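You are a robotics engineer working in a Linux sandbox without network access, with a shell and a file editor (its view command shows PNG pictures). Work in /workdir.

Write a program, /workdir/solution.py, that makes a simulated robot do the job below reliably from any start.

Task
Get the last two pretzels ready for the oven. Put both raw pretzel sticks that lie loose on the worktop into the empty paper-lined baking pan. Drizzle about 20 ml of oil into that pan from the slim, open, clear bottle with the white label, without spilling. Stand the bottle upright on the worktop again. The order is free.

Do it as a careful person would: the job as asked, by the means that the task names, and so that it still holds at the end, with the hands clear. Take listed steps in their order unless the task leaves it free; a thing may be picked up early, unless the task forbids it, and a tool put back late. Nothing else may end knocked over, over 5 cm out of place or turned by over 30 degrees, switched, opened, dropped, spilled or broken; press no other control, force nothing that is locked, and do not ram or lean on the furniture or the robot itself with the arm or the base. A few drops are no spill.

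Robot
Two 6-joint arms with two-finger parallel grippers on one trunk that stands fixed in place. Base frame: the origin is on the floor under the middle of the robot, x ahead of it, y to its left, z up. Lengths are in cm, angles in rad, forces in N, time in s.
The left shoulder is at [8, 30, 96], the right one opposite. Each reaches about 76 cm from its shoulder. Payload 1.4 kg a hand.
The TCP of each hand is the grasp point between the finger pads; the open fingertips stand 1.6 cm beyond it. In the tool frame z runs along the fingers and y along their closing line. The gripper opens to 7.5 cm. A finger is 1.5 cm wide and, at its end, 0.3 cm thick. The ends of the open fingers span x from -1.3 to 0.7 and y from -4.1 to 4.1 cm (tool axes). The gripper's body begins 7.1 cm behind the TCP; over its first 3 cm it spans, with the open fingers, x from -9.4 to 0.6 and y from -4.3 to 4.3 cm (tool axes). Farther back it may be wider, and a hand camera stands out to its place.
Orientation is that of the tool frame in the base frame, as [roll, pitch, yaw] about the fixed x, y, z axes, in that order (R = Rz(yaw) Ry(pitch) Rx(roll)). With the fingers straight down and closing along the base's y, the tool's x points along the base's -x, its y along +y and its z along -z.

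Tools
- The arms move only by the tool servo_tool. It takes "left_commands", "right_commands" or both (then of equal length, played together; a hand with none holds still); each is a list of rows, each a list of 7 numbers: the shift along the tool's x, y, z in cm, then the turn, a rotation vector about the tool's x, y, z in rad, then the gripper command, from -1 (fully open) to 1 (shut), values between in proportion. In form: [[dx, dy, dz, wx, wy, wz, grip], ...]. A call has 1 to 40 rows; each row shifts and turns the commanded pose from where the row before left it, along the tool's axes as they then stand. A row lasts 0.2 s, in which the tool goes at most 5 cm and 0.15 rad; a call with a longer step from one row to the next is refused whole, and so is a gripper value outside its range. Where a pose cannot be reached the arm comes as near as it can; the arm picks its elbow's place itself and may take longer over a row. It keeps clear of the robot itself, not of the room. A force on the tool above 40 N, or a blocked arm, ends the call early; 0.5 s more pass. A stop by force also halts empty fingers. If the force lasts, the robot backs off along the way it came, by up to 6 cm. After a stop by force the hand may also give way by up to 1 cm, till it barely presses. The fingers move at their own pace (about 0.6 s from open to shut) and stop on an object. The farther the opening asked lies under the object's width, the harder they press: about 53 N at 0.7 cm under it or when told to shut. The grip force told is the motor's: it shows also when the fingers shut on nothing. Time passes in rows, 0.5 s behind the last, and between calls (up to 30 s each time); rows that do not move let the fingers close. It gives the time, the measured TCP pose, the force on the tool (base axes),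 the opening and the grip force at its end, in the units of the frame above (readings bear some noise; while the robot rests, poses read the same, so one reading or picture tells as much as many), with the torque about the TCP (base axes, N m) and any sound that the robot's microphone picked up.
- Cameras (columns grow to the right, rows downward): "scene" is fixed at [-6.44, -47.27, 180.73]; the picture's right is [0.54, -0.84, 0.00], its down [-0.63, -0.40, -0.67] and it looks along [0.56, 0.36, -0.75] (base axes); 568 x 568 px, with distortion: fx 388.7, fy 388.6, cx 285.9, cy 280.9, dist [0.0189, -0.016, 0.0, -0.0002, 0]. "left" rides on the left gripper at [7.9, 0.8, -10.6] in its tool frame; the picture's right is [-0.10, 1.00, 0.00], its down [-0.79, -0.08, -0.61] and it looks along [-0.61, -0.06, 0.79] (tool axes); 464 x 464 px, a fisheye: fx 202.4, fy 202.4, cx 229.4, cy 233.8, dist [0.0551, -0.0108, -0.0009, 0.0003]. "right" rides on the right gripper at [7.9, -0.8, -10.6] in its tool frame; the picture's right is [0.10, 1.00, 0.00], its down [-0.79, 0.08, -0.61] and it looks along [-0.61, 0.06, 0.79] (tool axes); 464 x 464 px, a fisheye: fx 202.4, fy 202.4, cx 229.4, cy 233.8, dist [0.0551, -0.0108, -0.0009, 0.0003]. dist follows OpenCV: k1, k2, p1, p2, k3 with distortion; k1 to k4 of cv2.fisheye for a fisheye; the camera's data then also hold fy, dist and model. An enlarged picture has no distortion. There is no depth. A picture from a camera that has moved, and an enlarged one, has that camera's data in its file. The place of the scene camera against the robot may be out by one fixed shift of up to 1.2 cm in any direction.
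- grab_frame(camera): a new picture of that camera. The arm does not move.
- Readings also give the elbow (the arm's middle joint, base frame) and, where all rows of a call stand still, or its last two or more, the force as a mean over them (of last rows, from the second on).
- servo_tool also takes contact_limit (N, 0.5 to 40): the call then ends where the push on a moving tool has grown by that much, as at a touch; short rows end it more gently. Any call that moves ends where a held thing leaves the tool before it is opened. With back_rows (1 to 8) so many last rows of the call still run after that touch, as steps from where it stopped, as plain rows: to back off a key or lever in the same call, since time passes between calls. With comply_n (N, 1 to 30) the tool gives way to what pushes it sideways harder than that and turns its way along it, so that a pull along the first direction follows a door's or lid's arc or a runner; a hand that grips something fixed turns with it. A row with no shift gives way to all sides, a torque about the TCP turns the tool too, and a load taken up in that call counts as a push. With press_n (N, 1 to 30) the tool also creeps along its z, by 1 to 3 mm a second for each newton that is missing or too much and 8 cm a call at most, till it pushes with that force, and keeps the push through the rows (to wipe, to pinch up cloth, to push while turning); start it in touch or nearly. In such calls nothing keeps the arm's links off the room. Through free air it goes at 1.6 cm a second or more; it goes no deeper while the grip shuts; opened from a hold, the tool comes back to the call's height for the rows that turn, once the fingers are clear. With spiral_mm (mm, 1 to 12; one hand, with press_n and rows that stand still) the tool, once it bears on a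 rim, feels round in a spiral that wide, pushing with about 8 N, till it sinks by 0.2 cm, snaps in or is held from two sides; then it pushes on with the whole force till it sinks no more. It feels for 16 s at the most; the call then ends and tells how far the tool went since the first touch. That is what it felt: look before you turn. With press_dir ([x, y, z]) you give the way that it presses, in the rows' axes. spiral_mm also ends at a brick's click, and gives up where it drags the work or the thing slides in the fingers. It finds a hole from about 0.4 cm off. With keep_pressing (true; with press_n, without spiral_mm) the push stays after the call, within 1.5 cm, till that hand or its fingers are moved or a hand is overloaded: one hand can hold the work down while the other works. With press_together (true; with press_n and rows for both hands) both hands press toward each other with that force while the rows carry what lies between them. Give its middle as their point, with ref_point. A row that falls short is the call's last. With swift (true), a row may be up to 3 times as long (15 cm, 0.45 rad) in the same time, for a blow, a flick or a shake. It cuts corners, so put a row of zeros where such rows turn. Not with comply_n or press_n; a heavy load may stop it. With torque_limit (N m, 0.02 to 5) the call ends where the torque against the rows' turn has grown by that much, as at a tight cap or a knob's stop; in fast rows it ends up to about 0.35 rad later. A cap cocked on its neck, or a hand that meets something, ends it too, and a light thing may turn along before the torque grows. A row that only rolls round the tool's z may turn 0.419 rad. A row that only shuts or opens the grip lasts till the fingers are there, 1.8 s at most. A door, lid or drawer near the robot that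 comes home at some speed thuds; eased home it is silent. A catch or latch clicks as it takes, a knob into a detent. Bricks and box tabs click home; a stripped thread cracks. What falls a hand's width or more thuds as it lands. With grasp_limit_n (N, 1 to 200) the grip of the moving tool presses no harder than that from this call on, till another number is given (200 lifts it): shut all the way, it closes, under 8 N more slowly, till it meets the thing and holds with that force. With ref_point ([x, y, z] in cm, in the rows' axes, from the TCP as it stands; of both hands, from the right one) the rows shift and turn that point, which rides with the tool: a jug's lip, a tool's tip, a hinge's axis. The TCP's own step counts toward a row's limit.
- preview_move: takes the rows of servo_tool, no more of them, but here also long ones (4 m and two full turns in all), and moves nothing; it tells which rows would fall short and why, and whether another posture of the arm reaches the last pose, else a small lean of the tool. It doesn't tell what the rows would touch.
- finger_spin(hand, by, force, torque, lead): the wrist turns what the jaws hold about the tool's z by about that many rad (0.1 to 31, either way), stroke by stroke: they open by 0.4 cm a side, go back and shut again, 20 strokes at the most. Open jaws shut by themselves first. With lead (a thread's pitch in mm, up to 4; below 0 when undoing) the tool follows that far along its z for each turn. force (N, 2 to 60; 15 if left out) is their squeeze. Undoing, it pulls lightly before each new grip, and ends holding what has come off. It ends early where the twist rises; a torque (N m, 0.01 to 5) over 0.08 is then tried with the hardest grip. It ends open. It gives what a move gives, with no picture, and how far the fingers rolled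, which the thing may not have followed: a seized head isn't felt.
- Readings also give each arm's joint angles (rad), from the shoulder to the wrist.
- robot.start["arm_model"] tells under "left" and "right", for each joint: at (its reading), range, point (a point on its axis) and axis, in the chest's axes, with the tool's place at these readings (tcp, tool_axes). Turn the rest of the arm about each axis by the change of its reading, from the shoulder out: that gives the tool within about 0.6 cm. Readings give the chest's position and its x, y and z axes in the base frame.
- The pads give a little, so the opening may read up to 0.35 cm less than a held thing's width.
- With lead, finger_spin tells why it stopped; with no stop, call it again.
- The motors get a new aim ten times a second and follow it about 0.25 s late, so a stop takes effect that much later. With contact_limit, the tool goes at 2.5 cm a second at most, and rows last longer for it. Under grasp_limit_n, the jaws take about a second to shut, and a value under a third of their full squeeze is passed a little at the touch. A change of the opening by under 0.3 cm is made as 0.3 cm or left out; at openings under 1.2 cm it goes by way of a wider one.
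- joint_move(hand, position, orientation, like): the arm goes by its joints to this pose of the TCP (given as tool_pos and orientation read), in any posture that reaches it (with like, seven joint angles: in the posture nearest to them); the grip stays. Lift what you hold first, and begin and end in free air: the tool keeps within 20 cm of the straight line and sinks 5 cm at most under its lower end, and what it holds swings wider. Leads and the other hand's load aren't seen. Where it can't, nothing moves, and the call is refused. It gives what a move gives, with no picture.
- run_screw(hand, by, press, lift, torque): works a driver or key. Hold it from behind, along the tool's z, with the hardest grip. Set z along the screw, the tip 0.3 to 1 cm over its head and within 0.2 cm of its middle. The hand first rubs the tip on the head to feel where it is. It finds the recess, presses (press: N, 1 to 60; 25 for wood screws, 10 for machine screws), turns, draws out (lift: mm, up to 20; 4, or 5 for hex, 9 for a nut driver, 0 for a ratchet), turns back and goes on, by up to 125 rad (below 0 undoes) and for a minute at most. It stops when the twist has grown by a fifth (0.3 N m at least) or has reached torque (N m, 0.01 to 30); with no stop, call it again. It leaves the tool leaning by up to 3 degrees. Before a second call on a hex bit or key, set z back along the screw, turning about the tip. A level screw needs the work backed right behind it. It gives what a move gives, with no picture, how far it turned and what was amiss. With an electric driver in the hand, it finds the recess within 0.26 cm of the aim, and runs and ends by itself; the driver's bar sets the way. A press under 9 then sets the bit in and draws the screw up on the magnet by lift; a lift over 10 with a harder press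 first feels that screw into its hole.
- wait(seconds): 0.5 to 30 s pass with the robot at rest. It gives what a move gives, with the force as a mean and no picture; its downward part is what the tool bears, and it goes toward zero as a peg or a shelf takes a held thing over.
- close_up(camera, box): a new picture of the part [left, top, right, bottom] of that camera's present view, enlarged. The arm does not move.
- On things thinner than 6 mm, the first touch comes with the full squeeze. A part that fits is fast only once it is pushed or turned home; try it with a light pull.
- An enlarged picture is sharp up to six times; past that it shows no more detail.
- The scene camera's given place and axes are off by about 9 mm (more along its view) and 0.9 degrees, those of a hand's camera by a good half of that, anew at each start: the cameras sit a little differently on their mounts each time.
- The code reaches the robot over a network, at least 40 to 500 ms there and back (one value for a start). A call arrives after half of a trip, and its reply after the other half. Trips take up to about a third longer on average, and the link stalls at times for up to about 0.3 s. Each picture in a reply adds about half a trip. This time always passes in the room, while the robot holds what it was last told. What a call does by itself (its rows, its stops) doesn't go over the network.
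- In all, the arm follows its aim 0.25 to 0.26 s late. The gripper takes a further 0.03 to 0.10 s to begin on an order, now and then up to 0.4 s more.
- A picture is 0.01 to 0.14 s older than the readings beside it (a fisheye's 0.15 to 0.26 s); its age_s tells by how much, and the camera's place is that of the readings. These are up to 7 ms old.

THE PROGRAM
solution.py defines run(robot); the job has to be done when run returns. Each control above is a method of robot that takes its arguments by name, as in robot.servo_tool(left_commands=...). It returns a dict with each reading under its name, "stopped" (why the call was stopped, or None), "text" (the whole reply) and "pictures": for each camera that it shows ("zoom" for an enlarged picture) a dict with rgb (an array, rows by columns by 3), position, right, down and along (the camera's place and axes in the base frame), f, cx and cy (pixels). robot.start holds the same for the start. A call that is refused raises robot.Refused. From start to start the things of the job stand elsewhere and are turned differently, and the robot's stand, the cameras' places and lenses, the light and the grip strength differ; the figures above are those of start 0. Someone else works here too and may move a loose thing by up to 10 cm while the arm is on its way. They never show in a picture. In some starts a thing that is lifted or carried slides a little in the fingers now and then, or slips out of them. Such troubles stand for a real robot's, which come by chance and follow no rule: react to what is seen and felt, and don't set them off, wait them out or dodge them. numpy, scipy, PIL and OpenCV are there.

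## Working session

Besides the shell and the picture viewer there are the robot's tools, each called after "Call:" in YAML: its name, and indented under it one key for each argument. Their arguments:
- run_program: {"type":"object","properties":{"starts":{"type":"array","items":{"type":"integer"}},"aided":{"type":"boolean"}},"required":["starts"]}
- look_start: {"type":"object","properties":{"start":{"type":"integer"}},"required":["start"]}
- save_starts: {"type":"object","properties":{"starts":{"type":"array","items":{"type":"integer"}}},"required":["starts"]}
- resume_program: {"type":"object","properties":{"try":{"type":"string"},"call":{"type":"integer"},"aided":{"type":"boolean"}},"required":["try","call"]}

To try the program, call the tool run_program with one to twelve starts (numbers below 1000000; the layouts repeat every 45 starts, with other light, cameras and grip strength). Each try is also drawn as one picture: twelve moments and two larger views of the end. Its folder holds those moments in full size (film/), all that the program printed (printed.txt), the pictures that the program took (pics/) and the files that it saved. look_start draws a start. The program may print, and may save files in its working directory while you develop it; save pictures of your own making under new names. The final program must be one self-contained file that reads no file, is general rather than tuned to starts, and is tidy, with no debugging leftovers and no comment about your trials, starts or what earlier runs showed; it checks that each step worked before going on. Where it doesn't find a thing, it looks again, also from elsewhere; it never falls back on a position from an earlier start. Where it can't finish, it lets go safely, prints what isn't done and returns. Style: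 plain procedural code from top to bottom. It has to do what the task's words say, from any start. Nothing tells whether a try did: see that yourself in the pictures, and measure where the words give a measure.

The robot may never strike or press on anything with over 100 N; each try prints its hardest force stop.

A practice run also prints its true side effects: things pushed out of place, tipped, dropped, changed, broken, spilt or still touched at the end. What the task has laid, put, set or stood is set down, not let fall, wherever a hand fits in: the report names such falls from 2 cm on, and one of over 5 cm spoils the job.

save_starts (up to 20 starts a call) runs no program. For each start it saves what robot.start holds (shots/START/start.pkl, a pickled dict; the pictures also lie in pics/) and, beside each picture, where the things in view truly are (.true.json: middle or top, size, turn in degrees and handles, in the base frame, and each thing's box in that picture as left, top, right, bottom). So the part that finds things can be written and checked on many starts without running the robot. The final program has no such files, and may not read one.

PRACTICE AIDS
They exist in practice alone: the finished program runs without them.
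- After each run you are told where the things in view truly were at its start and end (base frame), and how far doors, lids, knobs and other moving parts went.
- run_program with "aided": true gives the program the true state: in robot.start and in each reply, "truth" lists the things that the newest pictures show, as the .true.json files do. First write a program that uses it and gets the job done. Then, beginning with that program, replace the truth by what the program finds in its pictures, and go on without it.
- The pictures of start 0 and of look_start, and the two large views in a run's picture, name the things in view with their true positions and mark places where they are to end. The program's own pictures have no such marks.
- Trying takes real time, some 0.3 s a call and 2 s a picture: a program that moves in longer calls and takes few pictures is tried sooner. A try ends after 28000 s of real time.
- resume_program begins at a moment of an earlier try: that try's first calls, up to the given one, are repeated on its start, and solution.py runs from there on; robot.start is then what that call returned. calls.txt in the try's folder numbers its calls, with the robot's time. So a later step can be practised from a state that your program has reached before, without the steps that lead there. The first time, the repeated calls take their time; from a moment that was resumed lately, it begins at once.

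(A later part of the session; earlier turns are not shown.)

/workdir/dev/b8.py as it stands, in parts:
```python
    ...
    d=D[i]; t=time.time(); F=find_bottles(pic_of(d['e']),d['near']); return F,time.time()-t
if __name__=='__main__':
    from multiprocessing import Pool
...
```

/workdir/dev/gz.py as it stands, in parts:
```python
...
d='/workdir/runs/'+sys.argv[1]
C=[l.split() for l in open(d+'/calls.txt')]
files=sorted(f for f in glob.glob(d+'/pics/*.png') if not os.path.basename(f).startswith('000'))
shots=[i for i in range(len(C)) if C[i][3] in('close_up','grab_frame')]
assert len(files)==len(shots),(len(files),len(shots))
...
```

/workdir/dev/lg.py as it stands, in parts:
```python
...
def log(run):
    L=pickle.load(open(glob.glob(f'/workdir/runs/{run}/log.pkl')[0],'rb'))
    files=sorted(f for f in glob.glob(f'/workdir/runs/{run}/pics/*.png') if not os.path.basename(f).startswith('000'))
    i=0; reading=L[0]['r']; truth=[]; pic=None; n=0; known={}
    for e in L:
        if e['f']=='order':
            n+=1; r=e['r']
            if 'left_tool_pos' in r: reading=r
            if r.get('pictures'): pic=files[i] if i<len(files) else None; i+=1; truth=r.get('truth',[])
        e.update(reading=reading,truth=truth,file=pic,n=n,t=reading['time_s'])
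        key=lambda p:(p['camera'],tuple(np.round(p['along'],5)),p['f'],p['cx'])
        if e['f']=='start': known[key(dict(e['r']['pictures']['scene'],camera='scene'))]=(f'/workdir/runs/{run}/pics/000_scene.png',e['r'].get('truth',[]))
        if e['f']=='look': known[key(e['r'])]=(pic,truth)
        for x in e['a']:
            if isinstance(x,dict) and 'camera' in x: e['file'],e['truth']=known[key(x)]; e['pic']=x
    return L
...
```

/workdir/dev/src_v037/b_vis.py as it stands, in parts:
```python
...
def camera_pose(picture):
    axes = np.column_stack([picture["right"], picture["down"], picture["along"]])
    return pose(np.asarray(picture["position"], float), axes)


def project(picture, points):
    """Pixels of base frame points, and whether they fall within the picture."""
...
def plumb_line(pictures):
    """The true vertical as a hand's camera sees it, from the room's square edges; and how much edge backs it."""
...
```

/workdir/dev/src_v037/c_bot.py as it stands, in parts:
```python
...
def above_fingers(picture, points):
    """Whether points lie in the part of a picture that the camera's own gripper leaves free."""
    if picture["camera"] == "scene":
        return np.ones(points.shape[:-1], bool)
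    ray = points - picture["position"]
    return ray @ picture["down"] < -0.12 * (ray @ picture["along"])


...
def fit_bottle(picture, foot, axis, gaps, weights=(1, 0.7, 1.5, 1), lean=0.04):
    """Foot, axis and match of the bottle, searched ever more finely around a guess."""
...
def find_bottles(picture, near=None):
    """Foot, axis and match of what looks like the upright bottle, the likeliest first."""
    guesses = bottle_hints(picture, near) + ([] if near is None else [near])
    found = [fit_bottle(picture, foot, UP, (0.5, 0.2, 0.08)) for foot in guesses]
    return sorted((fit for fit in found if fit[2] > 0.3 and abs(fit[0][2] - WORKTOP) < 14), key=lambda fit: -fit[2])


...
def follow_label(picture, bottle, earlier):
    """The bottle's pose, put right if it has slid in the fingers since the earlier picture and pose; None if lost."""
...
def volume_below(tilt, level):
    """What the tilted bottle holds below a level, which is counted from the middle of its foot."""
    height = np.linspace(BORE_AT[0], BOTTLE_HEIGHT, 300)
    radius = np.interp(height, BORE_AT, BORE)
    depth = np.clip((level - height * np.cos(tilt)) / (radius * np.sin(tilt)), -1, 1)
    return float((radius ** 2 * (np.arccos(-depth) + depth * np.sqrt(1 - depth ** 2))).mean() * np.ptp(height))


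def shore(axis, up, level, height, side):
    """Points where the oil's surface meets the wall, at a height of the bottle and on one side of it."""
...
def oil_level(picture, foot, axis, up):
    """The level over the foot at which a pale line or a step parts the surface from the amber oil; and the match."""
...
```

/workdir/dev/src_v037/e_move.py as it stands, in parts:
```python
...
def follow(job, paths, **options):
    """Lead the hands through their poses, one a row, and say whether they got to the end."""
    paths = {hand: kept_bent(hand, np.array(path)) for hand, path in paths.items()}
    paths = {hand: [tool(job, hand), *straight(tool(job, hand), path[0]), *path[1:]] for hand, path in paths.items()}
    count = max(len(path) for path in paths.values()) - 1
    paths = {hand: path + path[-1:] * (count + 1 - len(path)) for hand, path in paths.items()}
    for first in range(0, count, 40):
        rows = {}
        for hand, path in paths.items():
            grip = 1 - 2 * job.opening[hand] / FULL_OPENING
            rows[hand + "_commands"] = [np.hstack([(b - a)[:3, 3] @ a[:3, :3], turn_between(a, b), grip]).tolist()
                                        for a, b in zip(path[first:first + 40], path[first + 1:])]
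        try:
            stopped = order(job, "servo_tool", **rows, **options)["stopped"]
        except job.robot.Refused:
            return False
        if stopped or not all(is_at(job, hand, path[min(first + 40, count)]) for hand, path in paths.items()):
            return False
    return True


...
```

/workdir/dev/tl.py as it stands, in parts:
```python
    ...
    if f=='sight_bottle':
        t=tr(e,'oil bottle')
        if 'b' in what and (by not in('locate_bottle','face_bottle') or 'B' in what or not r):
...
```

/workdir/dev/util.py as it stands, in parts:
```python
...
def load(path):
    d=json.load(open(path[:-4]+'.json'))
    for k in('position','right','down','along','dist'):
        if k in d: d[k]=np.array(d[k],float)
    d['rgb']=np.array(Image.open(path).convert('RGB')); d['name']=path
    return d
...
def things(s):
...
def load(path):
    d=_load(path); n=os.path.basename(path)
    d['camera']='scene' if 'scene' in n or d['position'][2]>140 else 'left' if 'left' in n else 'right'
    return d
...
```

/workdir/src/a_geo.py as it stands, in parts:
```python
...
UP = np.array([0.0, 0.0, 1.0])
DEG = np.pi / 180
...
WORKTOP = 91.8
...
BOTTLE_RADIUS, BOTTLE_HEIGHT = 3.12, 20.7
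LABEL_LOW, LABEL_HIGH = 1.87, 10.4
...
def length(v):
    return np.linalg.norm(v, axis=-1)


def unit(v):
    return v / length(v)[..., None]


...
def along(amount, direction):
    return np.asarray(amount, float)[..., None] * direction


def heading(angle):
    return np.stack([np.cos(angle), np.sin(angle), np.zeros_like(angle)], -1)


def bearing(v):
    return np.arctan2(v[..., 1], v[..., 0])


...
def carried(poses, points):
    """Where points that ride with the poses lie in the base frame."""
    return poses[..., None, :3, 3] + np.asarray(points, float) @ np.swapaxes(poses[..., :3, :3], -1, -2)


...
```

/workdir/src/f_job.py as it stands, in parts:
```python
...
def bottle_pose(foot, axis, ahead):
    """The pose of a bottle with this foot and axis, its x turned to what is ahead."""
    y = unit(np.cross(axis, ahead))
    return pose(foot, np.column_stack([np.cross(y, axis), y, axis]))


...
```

```bash
cd /workdir/dev; sed -n '/^def fit_bottle/,/^def follow_label/p' ../src/c_bot.py | head -120; cat > rp.py <<'E'
from lg import *
def shots(run):
    d='/workdir/runs/'+run
    C=[l.split() for l in open(d+'/calls.txt')]
    files=sorted(f for f in glob.glob(d+'/pics/*.png') if not os.path.basename(f).startswith('000'))
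    idx=[i for i in range(len(C)) if C[i][3] in('close_up','grab_frame')]
    code=''.join({'servo_tool':'s','grab_frame':'g','close_up':'z','wait':'W'}[l[3]] for l in C)
    return code,dict(zip(idx,files))
def P(f,cam='right'): p=load(f); p['camera']=cam; p['name']=os.path.basename(f)[:3]; return p
def start_hold(run):
    code,F=shots(run); w=code.index('W'); g=code.rindex('sgzs',0,w)+1
    cam=os.path.basename(F[g])[4:-4]
    near=np.array([*things(int(run.split('start')[1])%45)['oil bottle']['centre'][:2],WORKTOP])
    z0=code.rindex('z',0,g); g0=code.rindex('g',0,z0)
    foot,axis,_=find_bottles(P(F[g0],cam),near)[0]
    foot,axis,m=fit_bottle(P(F[z0],cam),foot,axis,(0.3,0.12,0.05))
    pic=P(F[g+1],cam)
    foot,axis,match=max((fit_bottle(pic,foot,axis,gaps,(1,0,1.5,0),lean) for gaps,lean in (((0.1,0.04),0.02),((0.6,0.25,0.1,0.04),0.06))),key=lambda f:f[2])
    return code,F,cam,g+1,pic,bottle_pose(foot,axis,foot-pic['position']),match
if __name__=='__main__':
  for run in sys.argv[1:]:
    code,F,cam,first,pic,home,match=start_hold(run); seen=(pic,home); print(run,'match %.2f'%match)
    rel0=np.linalg.inv(camera_pose(pic))@home
    for i in sorted(F):
        if i<=first: continue
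        if code[i-2:i+1]=='gsg' and code[i:i+3] in('gsW','gWz') and code[i-4:i+1]=='gsgsg':
            up,sup=plumb_line([P(F[i-2],cam),P(F[i],cam)]); print(' up',np.round(up,3).tolist(),'sup %.1f'%sup)
        if code[i]!='z' or code[i-1]=='g': continue
        p=P(F[i],cam); exp=camera_pose(p)@np.linalg.inv(camera_pose(seen[0]))@seen[1]
        b=follow_label(p,exp,seen)
        if b is None: print('  lost',p['name']); continue
        if b is not exp: seen=p,b
        d=np.linalg.inv(rel0)@np.linalg.inv(camera_pose(p))@b
        s='  %s %s slide %s rot %s'%(p['name'],'S' if b is not exp else ' ',np.round(d[:3,3],2).tolist(),np.round(Rotation.from_matrix(d[:3,:3]).as_rotvec()/DEG,1).tolist())
        if code[i-1]=='W':
            level,m=oil_level(p,b[:3,3],b[:3,2],up); t=np.arccos(b[:3,2]@up)
            s+=' tilt %.1f level %.2f V %.1f m %.2f'%(t/DEG,level,volume_below(t,level),m)
        print(s)
E
python3 rp.py 040_start7727
```

```text
def fit_bottle(picture, foot, axis, gaps, weights=(1, 0.7, 1.5, 1), lean=0.04):
    """Foot, axis and match of the bottle, searched ever more finely around a guess."""
    sight = foot + LABEL_LOW * axis - picture["position"]
    sight = unit(sight - BOTTLE_RADIUS * heading(bearing(sight)))
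    side = unit(np.cross(axis, sight))
    shifts = np.array([sight, side, np.cross(sight, side)])
    leans = np.array([np.cross(side, axis), side])
    distance = length(foot - picture["position"])
    per_cm = picture["f"] / distance

    def placed(g):
        tilted = unit(axis + g[:, 3:] @ leans)
        return foot + g[:, :3] @ shifts + 2 * (axis - tilted), tilted

    def score(g):
        return bottle_match(picture, colours, *placed(g), gap, weights) - 0.004 * dot(g[:, 3:], g[:, 3:]) / lean ** 2

    guess, white = np.zeros(5), worktop_white(picture, log_colours(picture, 1.0))
    for gap in np.maximum(gaps, 1 / per_cm):
        colours = log_colours(picture, max(0.6, 0.5 * gap * per_cm), 0.2 * per_cm) - white
        guess, match = search(score, guess, [0.35 * gap * distance, 1.5 * gap, 1.2 * gap, lean, lean / 2], 7, 200)
    foot, axis = placed(guess[None])
    return foot[0], axis[0], match


def bottle_hints(picture, near):
    """Up to three places where a white label seems to stand over a band of oil."""
    eye = picture["position"]
    image = log_colours(picture, 1.0)
    colours = image - worktop_white(picture, image)
    if near is None:
        grid = ground_grid(WORKTOP, 0.7).reshape(1, -1, 3)
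        grid = grid[:, within_reach(grid[0], 8)]
    else:
        grid = np.column_stack(combinations(np.arange(-16, 16, 0.7), np.arange(-16, 16, 0.7), [0]))
        grid = near * [1, 1, 0] + grid[length(grid) < 16] + along(WORKTOP + np.arange(-2.4, 4, 1.2), UP)[:, None]
    front = along(BOTTLE_RADIUS, heading(bearing(eye - grid))) + UP
    (ground, _), (band, seen), (label, _) = (sample(picture, colours, grid + front + h * UP) for h in (-2.5, 0, 1.8))
    likely = np.minimum(oily(label - band), (ground - band)[..., 2] + 0.1)
    likely *= seen * (label.mean(-1) > -0.7) * (np.abs(yellow(label)) < 0.25) * (length((grid - eye)[..., :2]) > 11)
    best = np.argsort(-likely.ravel())[:900]
    grid, front = grid.reshape(-1, 3)[best], front.reshape(-1, 3)[best]
    feet = np.concatenate([eye + scale * (grid + front - eye) - front for scale in (0.72, 0.85, 1.0, 1.17)])
    scores = bottle_match(picture, colours, feet, np.tile(UP, (len(feet), 1)), 0.6, (1, 1, 1, 1.3))
    scores *= np.tile(likely.ravel()[best] > 0.15, 4)
    hints = []
    while len(hints) < 3 and scores.max() > 0.25:
        hints.append(feet[scores.argmax()])
        scores[length(np.cross(feet - eye, unit(hints[-1] - eye))) < 4] = 0
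    return hints


def find_bottles(picture, near=None):
    """Foot, axis and match of what looks like the upright bottle, the likeliest first."""
    guesses = bottle_hints(picture, near) + ([] if near is None else [near])
    found = [fit_bottle(picture, foot, UP, (0.5, 0.2, 0.08)) for foot in guesses]
    return sorted((fit for fit in found if fit[2] > 0.3 and abs(fit[0][2] - WORKTOP) < 14), key=lambda fit: -fit[2])


def label_reader(picture, blur):
    """A function that gives the print on the near side of the label for each of some poses of the bottle."""
    image = log_colours(picture, blur)[..., 2]
    detail = np.tanh((image - cv2.GaussianBlur(image, (0, 0), 3 * blur)) / 0.25)
    around, height = combinations(np.pi + np.linspace(-0.9, 0.9, 45), LABEL_LOW + np.linspace(-0.05, 3.3, 40))
    points = BOTTLE_RADIUS * heading(around) + along(height, UP)

    def read(bottles):
        values = sample(picture, detail, carried(bottles, points))[0]
        return unit(values - values.mean(1, keepdims=True) + 1e-6)

    return read


def follow_label(picture, bottle, earlier):
040_start7727 match 0.69
  118   slide [0.0, 0.0, 0.0] rot [-0.0, 0.0, -0.0]
  120   slide [-0.0, -0.0, 0.0] rot [-0.0, -0.0, -0.0]
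 up [0.039, 0.01, 0.999] sup 6.5
  129 S slide [0.14, 0.0, -0.04] rot [-0.0, -0.9, 4.4] tilt 79.6 level -0.07 V 86.9 m 0.87
  133   slide [0.14, 0.0, -0.04] rot [0.0, -0.9, 4.4] tilt 76.0 level 0.29 V 85.6 m 0.90
  136   slide [0.14, 0.0, -0.04] rot [-0.0, -0.9, 4.4] tilt 67.8 level 1.02 V 86.1 m 0.83
  139   slide [0.14, 0.0, -0.04] rot [-0.0, -0.9, 4.4] tilt 62.0 level 1.42 V 85.9 m 0.75
  145   slide [0.14, 0.0, -0.04] rot [-0.0, -0.9, 4.4] tilt 69.4 level 0.87 V 84.5 m 0.84
  151 S slide [0.5, 0.03, -0.05] rot [0.1, -2.5, 5.6] tilt 69.5 level 0.89 V 86.1 m 0.79
  157   slide [0.5, 0.03, -0.05] rot [0.1, -2.5, 5.6] tilt 69.8 level 0.76 V 80.7 m 0.79
  163   slide [0.5, 0.03, -0.05] rot [0.1, -2.5, 5.6] tilt 69.7 level 0.70 V 77.1 m 0.82
  169   slide [0.5, 0.03, -0.05] rot [0.1, -2.5, 5.6] tilt 69.6 level 0.64 V 73.5 m 0.82
  174   slide [0.5, 0.03, -0.05] rot [0.1, -2.5, 5.6] tilt 69.8 level 0.57 V 70.7 m 0.84
  180 S slide [1.1, 0.09, 0.57] rot [0.1, -3.7, 8.0] tilt 69.5 level 0.71 V 76.7 m 0.84
  186   slide [1.1, 0.09, 0.57] rot [0.1, -3.7, 8.0] tilt 69.7 level 0.66 V 75.0 m 0.86
  191 S slide [1.37, 0.13, 1.1] rot [0.0, -3.7, 9.0] tilt 70.1 level 0.69 V 78.0 m 0.87
  197   slide [1.37, 0.13, 1.1] rot [0.0, -3.7, 9.0] tilt 69.7 level 0.70 V 77.0 m 0.87
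  203   slide [1.37, 0.13, 1.1] rot [0.0, -3.7, 9.0] tilt 69.5 level 0.69 V 75.8 m 0.87
  208 S slide [1.69, 0.18, 1.69] rot [-0.0, -3.8, 10.3] tilt 69.7 level 0.77 V 80.7 m 0.87
  214   slide [1.69, 0.18, 1.69] rot [-0.0, -3.8, 10.3] tilt 70.4 level 0.68 V 78.7 m 0.86
  220   slide [1.69, 0.18, 1.69] rot [-0.0, -3.8, 10.3] tilt 70.4 level 0.63 V 76.3 m 0.85
  225 S slide [1.85, 0.22, 2.38] rot [0.1, -5.4, 10.7] tilt 69.3 level 0.73 V 76.8 m 0.82
  231   slide [1.85, 0.22, 2.38] rot [0.1, -5.4, 10.7] tilt 70.2 level 0.65 V 76.5 m 0.85
  234 S slide [1.98, 0.24, 2.55] rot [0.2, -6.4, 11.0]
 up [0.039, 0.012, 0.999] sup 6.9
  243   slide [1.98, 0.24, 2.55] rot [0.2, -6.4, 11.0] tilt 80.3 level -0.09 V 91.4 m 0.80
  246   slide [1.98, 0.24, 2.55] rot [0.2, -6.4, 11.0] tilt 75.7 level 0.30 V 84.3 m 0.82
  249   slide [1.98, 0.24, 2.55] rot [0.2, -6.4, 11.0] tilt 68.6 level 0.78 V 76.9 m 0.85
  252   slide [1.98, 0.24, 2.55] rot [0.2, -6.4, 11.0] tilt 62.1 level 1.16 V 73.8 m 0.86
  258   slide [1.98, 0.24, 2.55] rot [0.2, -6.4, 11.0] tilt 70.1 level 0.70 V 78.5 m 0.85
  263   slide [1.98, 0.24, 2.55] rot [0.2, -6.4, 11.0] tilt 70.3 level 0.69 V 78.8 m 0.85
  268   slide [1.98, 0.24, 2.55] rot [0.2, -6.4, 11.0] tilt 69.9 level 0.71 V 78.5 m 0.85
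  274   slide [1.98, 0.24, 2.55] rot [0.2, -6.4, 11.0] tilt 70.1 level 0.70 V 78.7 m 0.85
  279   slide [1.98, 0.24, 2.55] rot [0.2, -6.4, 11.0] tilt 69.9 level 0.71 V 78.5 m 0.85
  285   slide [1.98, 0.24, 2.55] rot [0.2, -6.4, 11.0] tilt 70.2 level 0.70 V 78.9 m 0.85
  290   slide [1.98, 0.24, 2.55] rot [0.2, -6.4, 11.0] tilt 70.2 level 0.69 V 78.8 m 0.85
  295   slide [1.98, 0.24, 2.55] rot [0.2, -6.4, 11.0] tilt 69.8 level 0.73 V 78.8 m 0.85
  301   slide [1.98, 0.24, 2.55] rot [0.2, -6.4, 11.0] tilt 70.0 level 0.70 V 78.0 m 0.85
  306 S slide [1.93, 0.24, 2.92] rot [0.2, -6.4, 10.6] tilt 69.9 level 0.61 V 73.2 m 0.82
  310   slide [1.93, 0.24, 2.92] rot [0.2, -6.4, 10.6]
  312   slide [1.93, 0.24, 2.92] rot [0.2, -6.4, 10.6]
  314   slide [1.93, 0.24, 2.92] rot [0.2, -6.4, 10.6]
```

```bash
cd /workdir/dev; grep -n "^def camera_pose" -A4 ../src/*.py | cut -d- -f3-; cat > rp.py <<'E'
from lg import *
def shots(run):
    d='/workdir/runs/'+run
    C=[l.split() for l in open(d+'/calls.txt')]
    files=sorted(f for f in glob.glob(d+'/pics/*.png') if not os.path.basename(f).startswith('000'))
    idx=[i for i in range(len(C)) if C[i][3] in('close_up','grab_frame')]
    code=''.join({'servo_tool':'s','grab_frame':'g','close_up':'z','wait':'W'}[l[3]] for l in C)
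    return code,dict(zip(idx,files))
def P(f,cam='right'): p=load(f); p['camera']=cam; p['name']=os.path.basename(f)[:3]; return p
def toolz(p,cam):
    s=1 if cam=='left' else -1
    return np.array([p['right'],p['down'],p['along']]).T@unit(np.array([0.0,-0.61,0.79]))
def start_hold(run):
    code,F=shots(run); w=code.index('W'); g=code.rindex('sgzs',0,w)+1
    cam=os.path.basename(F[g])[4:-4]
    near=np.array([*things(int(run.split('start')[1])%45)['oil bottle']['centre'][:2],WORKTOP])
    z0=code.rindex('z',0,g); g0=code.rindex('g',0,z0)
    foot,axis,_=find_bottles(P(F[g0],cam),near)[0]
    foot,axis,m=fit_bottle(P(F[z0],cam),foot,axis,(0.3,0.12,0.05))
    pic=P(F[g+1],cam)
    foot,axis,match=max((fit_bottle(pic,foot,axis,gaps,(1,0,1.5,0),lean) for gaps,lean in (((0.1,0.04),0.02),((0.6,0.25,0.1,0.04),0.06))),key=lambda f:f[2])
    tz=toolz(P(F[g],cam),cam)
    return code,F,cam,g+1,pic,bottle_pose(foot,axis,tz),match,camera_pose(pic)[:3,:3].T@tz
def replay(run,mode,H=None,verbose=False):
    code,F,cam,first,pic,home,match,tz=H or start_hold(run); seen=(pic,home); out=[]
    rel0=np.linalg.inv(camera_pose(pic))@home; slid=''
    for i in sorted(F):
        if i<=first: continue
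        if code[i:i+3] in('gsW','gWz') and code[i-4:i+1]=='gsgsg':
            up,sup=plumb_line([P(F[i-2],cam),P(F[i],cam)]); out.append('UP')
        if code[i]!='z' or code[i-1]=='g': continue
        p=P(F[i],cam); exp=camera_pose(p)@np.linalg.inv(camera_pose(seen[0]))@seen[1]
        b=follow_label(p,exp,seen)
        if b is None: out.append('lost'); continue
        if b is not exp:
            if mode>=2:
                f,a,m=fit_bottle(p,b[:3,3],b[:3,2],(0.08,0.04),(1,0,1.5,0),0.02); dd=np.linalg.inv(b)@np.append(f,1)
                slid='[fit dy%.2f dx%.2f m%.2f]'%(dd[1],dd[0],m)
                if mode==3: b=bottle_pose(f,a,b[:3,0])
            if mode>=1: b=bottle_pose(b[:3,3],b[:3,2],camera_pose(p)[:3,:3]@tz)
            seen=p,b; d=np.linalg.inv(rel0)@np.linalg.inv(camera_pose(p))@b
            out.append('S(%.1f,%.2f,%.1f)'%tuple(d[:3,3])+slid)
        if code[i-1]=='W':
            level,m=oil_level(p,b[:3,3],b[:3,2],up); t=np.arccos(b[:3,2]@up)
            out.append(('%.0f:'%(t/DEG) if abs(t/DEG-69)>3 else '')+'%.1f'%volume_below(t,level))
    return ' '.join(out)
if __name__=='__main__':
  for run in sys.argv[2:]:
    H=start_hold(run)
    for mode in sys.argv[1]: print(run,mode,replay(run,int(mode),H),flush=True)
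E
python3 rp.py 0123 040_start7727
```

```text
../src/b_vis.py:3:def camera_pose(picture):
    axes = np.column_stack([picture["right"], picture["down"], picture["along"]])
    return pose(np.asarray(picture["position"], float), axes)


040_start7727 0 UP S(0.2,0.00,-0.0) 80:85.3 76:84.2 85.0 62:84.9 83.4 S(0.5,0.03,-0.0) 83.8 78.4 74.8 71.2 68.5 S(1.1,0.09,0.6) 72.0 70.3 S(1.4,0.13,1.2) 71.9 71.1 69.9 S(1.8,0.18,1.8) 71.9 69.9 67.4 S(1.9,0.20,2.5) 67.9 67.3 S(2.0,0.22,2.6) UP 80:77.0 75:72.3 68.1 62:66.3 69.1 69.3 69.1 69.3 69.2 69.5 69.4 69.4 68.7 S(2.0,0.22,3.0) 64.3
040_start7727 1 UP S(0.2,0.00,-0.0) 80:85.3 76:84.2 85.0 62:84.9 83.4 S(0.5,0.00,-0.0) 82.6 77.3 73.6 70.1 67.3 S(1.2,0.00,0.7) 67.3 65.5 S(1.4,0.00,1.2) 64.9 64.1 63.0 S(1.8,0.00,1.9) 62.5 60.3 57.9 S(2.0,0.00,2.6) 57.5 56.6 S(2.1,0.00,2.7) UP 80:59.7 76:58.1 57.2 62:56.9 57.6 57.7 57.7 57.7 57.7 57.9 57.8 57.9 57.2 S(2.0,-0.00,3.1) 53.9
040_start7727 2 UP S(0.2,0.00,-0.0)[fit dy0.00 dx-0.10 m-0.00] 80:85.3 76:84.2 85.0 62:84.9 83.4 S(0.5,0.00,-0.0)[fit dy0.03 dx-0.19 m0.10] 82.6 77.3 73.6 70.1 67.3 S(1.2,0.00,0.7)[fit dy-0.01 dx-0.08 m0.14] 67.3 65.5 S(1.4,0.00,1.2)[fit dy-0.01 dx-0.06 m0.07] 64.9 64.1 63.0 S(1.8,0.00,1.9)[fit dy-0.12 dx0.61 m0.05] 62.5 60.3 57.9 S(2.0,0.00,2.6)[fit dy-0.33 dx1.58 m0.03] 57.5 56.6 S(2.1,0.00,2.7)[fit dy-0.03 dx0.36 m0.35] UP 80:59.7 76:58.1 57.2 62:56.9 57.6 57.7 57.7 57.7 57.7 57.9 57.8 57.9 57.2 S(2.0,-0.00,3.1)[fit dy-0.34 dx1.79 m0.04] 53.9
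040_start7727 3 UP S(0.1,-0.00,-0.1)[fit dy0.00 dx-0.10 m-0.00] 79:86.1 76:85.1 86.1 62:86.2 84.5 S(1.0,-0.12,-0.2)[fit dy-0.12 dx0.53 m0.10] 76.0 70.1 66.4 62.7 59.7 S(2.1,-0.22,0.3)[fit dy-0.10 dx0.38 m0.14] 54.7 52.3 S(3.1,-0.35,0.9)[fit dy-0.12 dx0.72 m0.21] 39.3 38.8 38.0 S(3.7,-0.35,1.6)[fit dy0.01 dx0.06 m0.19] 36.9 33.4 30.2 S(4.8,-0.51,2.4)[fit dy-0.12 dx0.99 m0.15] 19.1 15.9 S(4.4,-0.41,2.7)[fit dy0.10 dx-0.53 m0.34] UP 82:193.6 77:177.7 28.6 64:35.4 26.1 25.8 26.6 26.2 26.5 26.2 26.1 26.7 26.2 S(4.1,-0.38,3.1)[fit dy0.02 dx-0.28 m0.09] 23.6
```

```bash
cd /workdir/dev; nproc; ls -d ../runs/040* ../runs/034* | xargs -n1 basename | grep -v 7727 | OMP_NUM_THREADS=1 xargs -P4 -n1 sh -c 'timeout 500 python3 rp.py 1 $0 2>&1 | tail -1 | cut -c1-330' | sort
```

```text
2
034_start315 1 UP 80:80.3 76:79.4 79.6 62:79.9 80.1 77.9 73.2 69.1 62.6 61.3 60.1
034_start317 1 S(0.0,-0.00,-0.1) UP 78:47.9 75:48.8 56.7 62:60.4 53.0 S(0.0,-0.00,0.8) 42.4 43.4 42.4 40.8 40.2 39.5 38.3 37.7 36.9
034_start321 1 UP 80:75.7 76:74.1 74.7 62:74.2 74.2 72.8 67.2 64.3 61.4 59.5 55.7 54.9
034_start325 1 UP 80:81.1 76:80.8 82.9 62:84.0 80.9 S(0.4,-0.00,-0.0) 75.6 68.7 66.9 S(0.5,-0.00,-0.0) 62.4
034_start327 1 UP 81:65.0 76:66.2 68.5 63:70.1 66.4 60.1 56.4 54.1 52.8 51.6 49.6 49.0
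034_start331 1 S(0.2,0.00,-0.4) UP 80:93.3 76:92.0 91.9 62:92.2 91.7 90.0 84.0 80.5 79.7 77.9 S(0.6,0.00,-0.3) 77.3 72.7 69.9 S(0.7,0.00,-0.5)
034_start334 1 UP 81:90.4 77:88.4 86.5 63:85.4 87.0 84.4 76.8 73.1 70.4 66.1
034_start337 1 UP 80:109.6 75:106.7 105.9 62:104.4 105.7 105.2 101.4 98.9 95.8 92.0 89.5 88.3 87.9 87.1 86.1
034_start344 1 UP S(0.1,0.00,-0.0) 80:97.1 75:95.6 96.4 62:95.6 94.2 90.9 86.9 80.5 S(0.3,0.00,-0.0) 78.0 77.7 77.2 S(0.3,0.00,-1.2)
034_start347 1 UP 80:79.7 76:78.6 80.5 62:80.5 79.6 S(-0.1,0.00,-0.0) 73.9 68.5 65.9 63.6 62.2 61.6
034_start354 1 UP 80:80.0 76:79.8 82.3 62:83.0 78.1 73.8 72.3 69.8 67.8 65.8 65.1 64.5 63.2 62.7
034_start357 1 UP 80:92.1 76:91.7 90.8 62:90.3 90.7 90.3 87.9 84.9 79.3 74.0 72.8 72.1 71.8
040_start1395 1 UP 80:102.7 76:101.0 100.7 62:100.2 101.0 99.3 96.9 93.3 89.1 87.8 84.7 83.3 81.6 80.2
040_start1593 1 S(-0.1,0.00,-0.0) UP 78:90.6 75:89.3 89.2 S(-0.2,0.00,-0.0) 62:89.1 88.4 88.2 83.8 81.5 76.4 74.9 73.3 S(-0.3,0.00,-0.0) 70.5
040_start1771 1 UP 80:89.1 76:89.1 90.6 62:91.7 89.3 82.9 78.3 76.3 75.5 73.1 72.9 70.3 S(0.0,-0.00,0.0)
040_start2235 1 UP S(-0.1,0.00,-0.0) 80:76.7 76:75.6 77.3 62:77.9 S(-0.3,0.00,-0.0) 77.8 75.7 70.6 65.5 63.1 61.6 S(-0.4,0.00,-0.1) 61.8 S(-0.1,-0.00,0.1) 61.4 59.9 59.7 59.2 58.9 57.9 57.7
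040_start3652 1 UP 80:94.3 76:91.9 91.2 62:90.7 91.8 S(-0.1,-0.00,0.0) 88.4 84.4 81.8 78.3 76.7 S(0.8,-0.00,0.4) 75.3 73.5 S(1.1,-0.00,0.0)
040_start3995 1 UP 80:103.5 76:99.7 95.8 62:94.5 96.5 94.7 89.6 84.6 82.1 80.9 80.6 79.1 77.6 76.2
040_start4234 1 S(-0.0,-0.00,0.0) UP 79:65.8 75:66.8 68.1 62:70.4 S(-0.1,-0.00,0.0) 67.5 63.3 58.7 S(0.0,-0.00,0.1) 54.5 53.0 S(1.1,-0.01,0.2) 56.0 54.1 54.1 54.3 54.2 53.8 52.9 52.8 51.8 51.2
040_start5389 1 UP 80:90.0 76:88.8 90.2 62:90.7 89.5 84.6 80.3 78.2 77.2 76.0 74.3 73.5 72.9 71.1
040_start5774 1 UP S(0.1,0.00,-0.0) 81:100.3 76:99.2 97.5 63:96.4 98.3 97.5 96.3 90.7 86.4 S(1.0,0.01,0.5) 87.4 80.6 79.7 78.9 S(1.4,0.00,0.9) 79.0 S(1.3,0.00,2.5) 82.3 81.3 79.8 S(1.2,0.00,2.9) 77.6 76.1 75.2 S(1.4,0.00,2.0)
040_start6332 1 UP 80:101.4 76:99.2 100.9 62:99.4 100.4 99.9 93.2 90.0 87.9 87.1 85.5 83.6 82.6 80.9
040_start8764 1 UP 80:74.2 76:73.7 75.5 62:76.1 75.5 73.4 68.2 64.6 61.3 59.3 57.8 57.0 56.4
```

```bash
cd /workdir/dev; cat > ov.py <<'E'
from rp import *
def draw(p,b,up,level):
    im=cv2.resize(p['rgb'],None,fx=1.2,fy=1.2).copy(); eye=np.linalg.inv(b)@np.append(p['position'],1)
    def line(pts,c,world=False):
        uv=project(p,pts if world else carried(b,pts))[0]*1.2+0.1
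        for q in uv: cv2.circle(im,tuple(np.round(q*8).astype(int)),8,c,-1,cv2.LINE_AA,3)
    a0=bearing(eye[:3]); da=np.arccos(BOTTLE_RADIUS/length(eye[:2]))
    for s in(-1,1): line(BOTTLE_RADIUS*heading(np.array(a0+s*da))+along(np.linspace(1.9,6,12),UP),(255,0,0))
    line(BOTTLE_RADIUS*heading(a0+np.linspace(-da,da,25))+LABEL_LOW*UP,(255,0,0))
    near=np.sign((p['position']-b[:3,3])@np.cross(b[:3,2],up))
    line(b[:3,3]+shore(b[:3,2],up,np.array(level),np.linspace(0.4,1.65,6),near),(0,255,255),True)
    return im
run=sys.argv[1]; code,F,cam,first,pic,home,match,tz=start_hold(run); seen=(pic,home); ims=[]; prev=None; slid=True
for i in sorted(F):
    if i<=first: continue
    if code[i:i+3] in('gsW','gWz') and code[i-4:i+1]=='gsgsg': up,sup=plumb_line([P(F[i-2],cam),P(F[i],cam)])
    if code[i]!='z' or code[i-1]=='g': continue
    p=P(F[i],cam); exp=camera_pose(p)@np.linalg.inv(camera_pose(seen[0]))@seen[1]
    b=follow_label(p,exp,seen)
    if b is None: continue
    if b is not exp: b=bottle_pose(b[:3,3],b[:3,2],camera_pose(p)[:3,:3]@tz); seen=p,b; slid=True
    if code[i-1]=='W':
        level,m=oil_level(p,b[:3,3],b[:3,2],up); t=np.arccos(b[:3,2]@up)
        if abs(t/DEG-69)<3 and slid:
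            im=draw(p,b,up,level); cv2.putText(im,'%s V%.1f t%.1f'%(p['name'],volume_below(t,level),t/DEG),(5,20),0,.6,(255,0,255),2); ims.append(im); slid=False
put(ims[:6],3)
E
python3 ov.py 040_start5774
```

```text
(no output)
```

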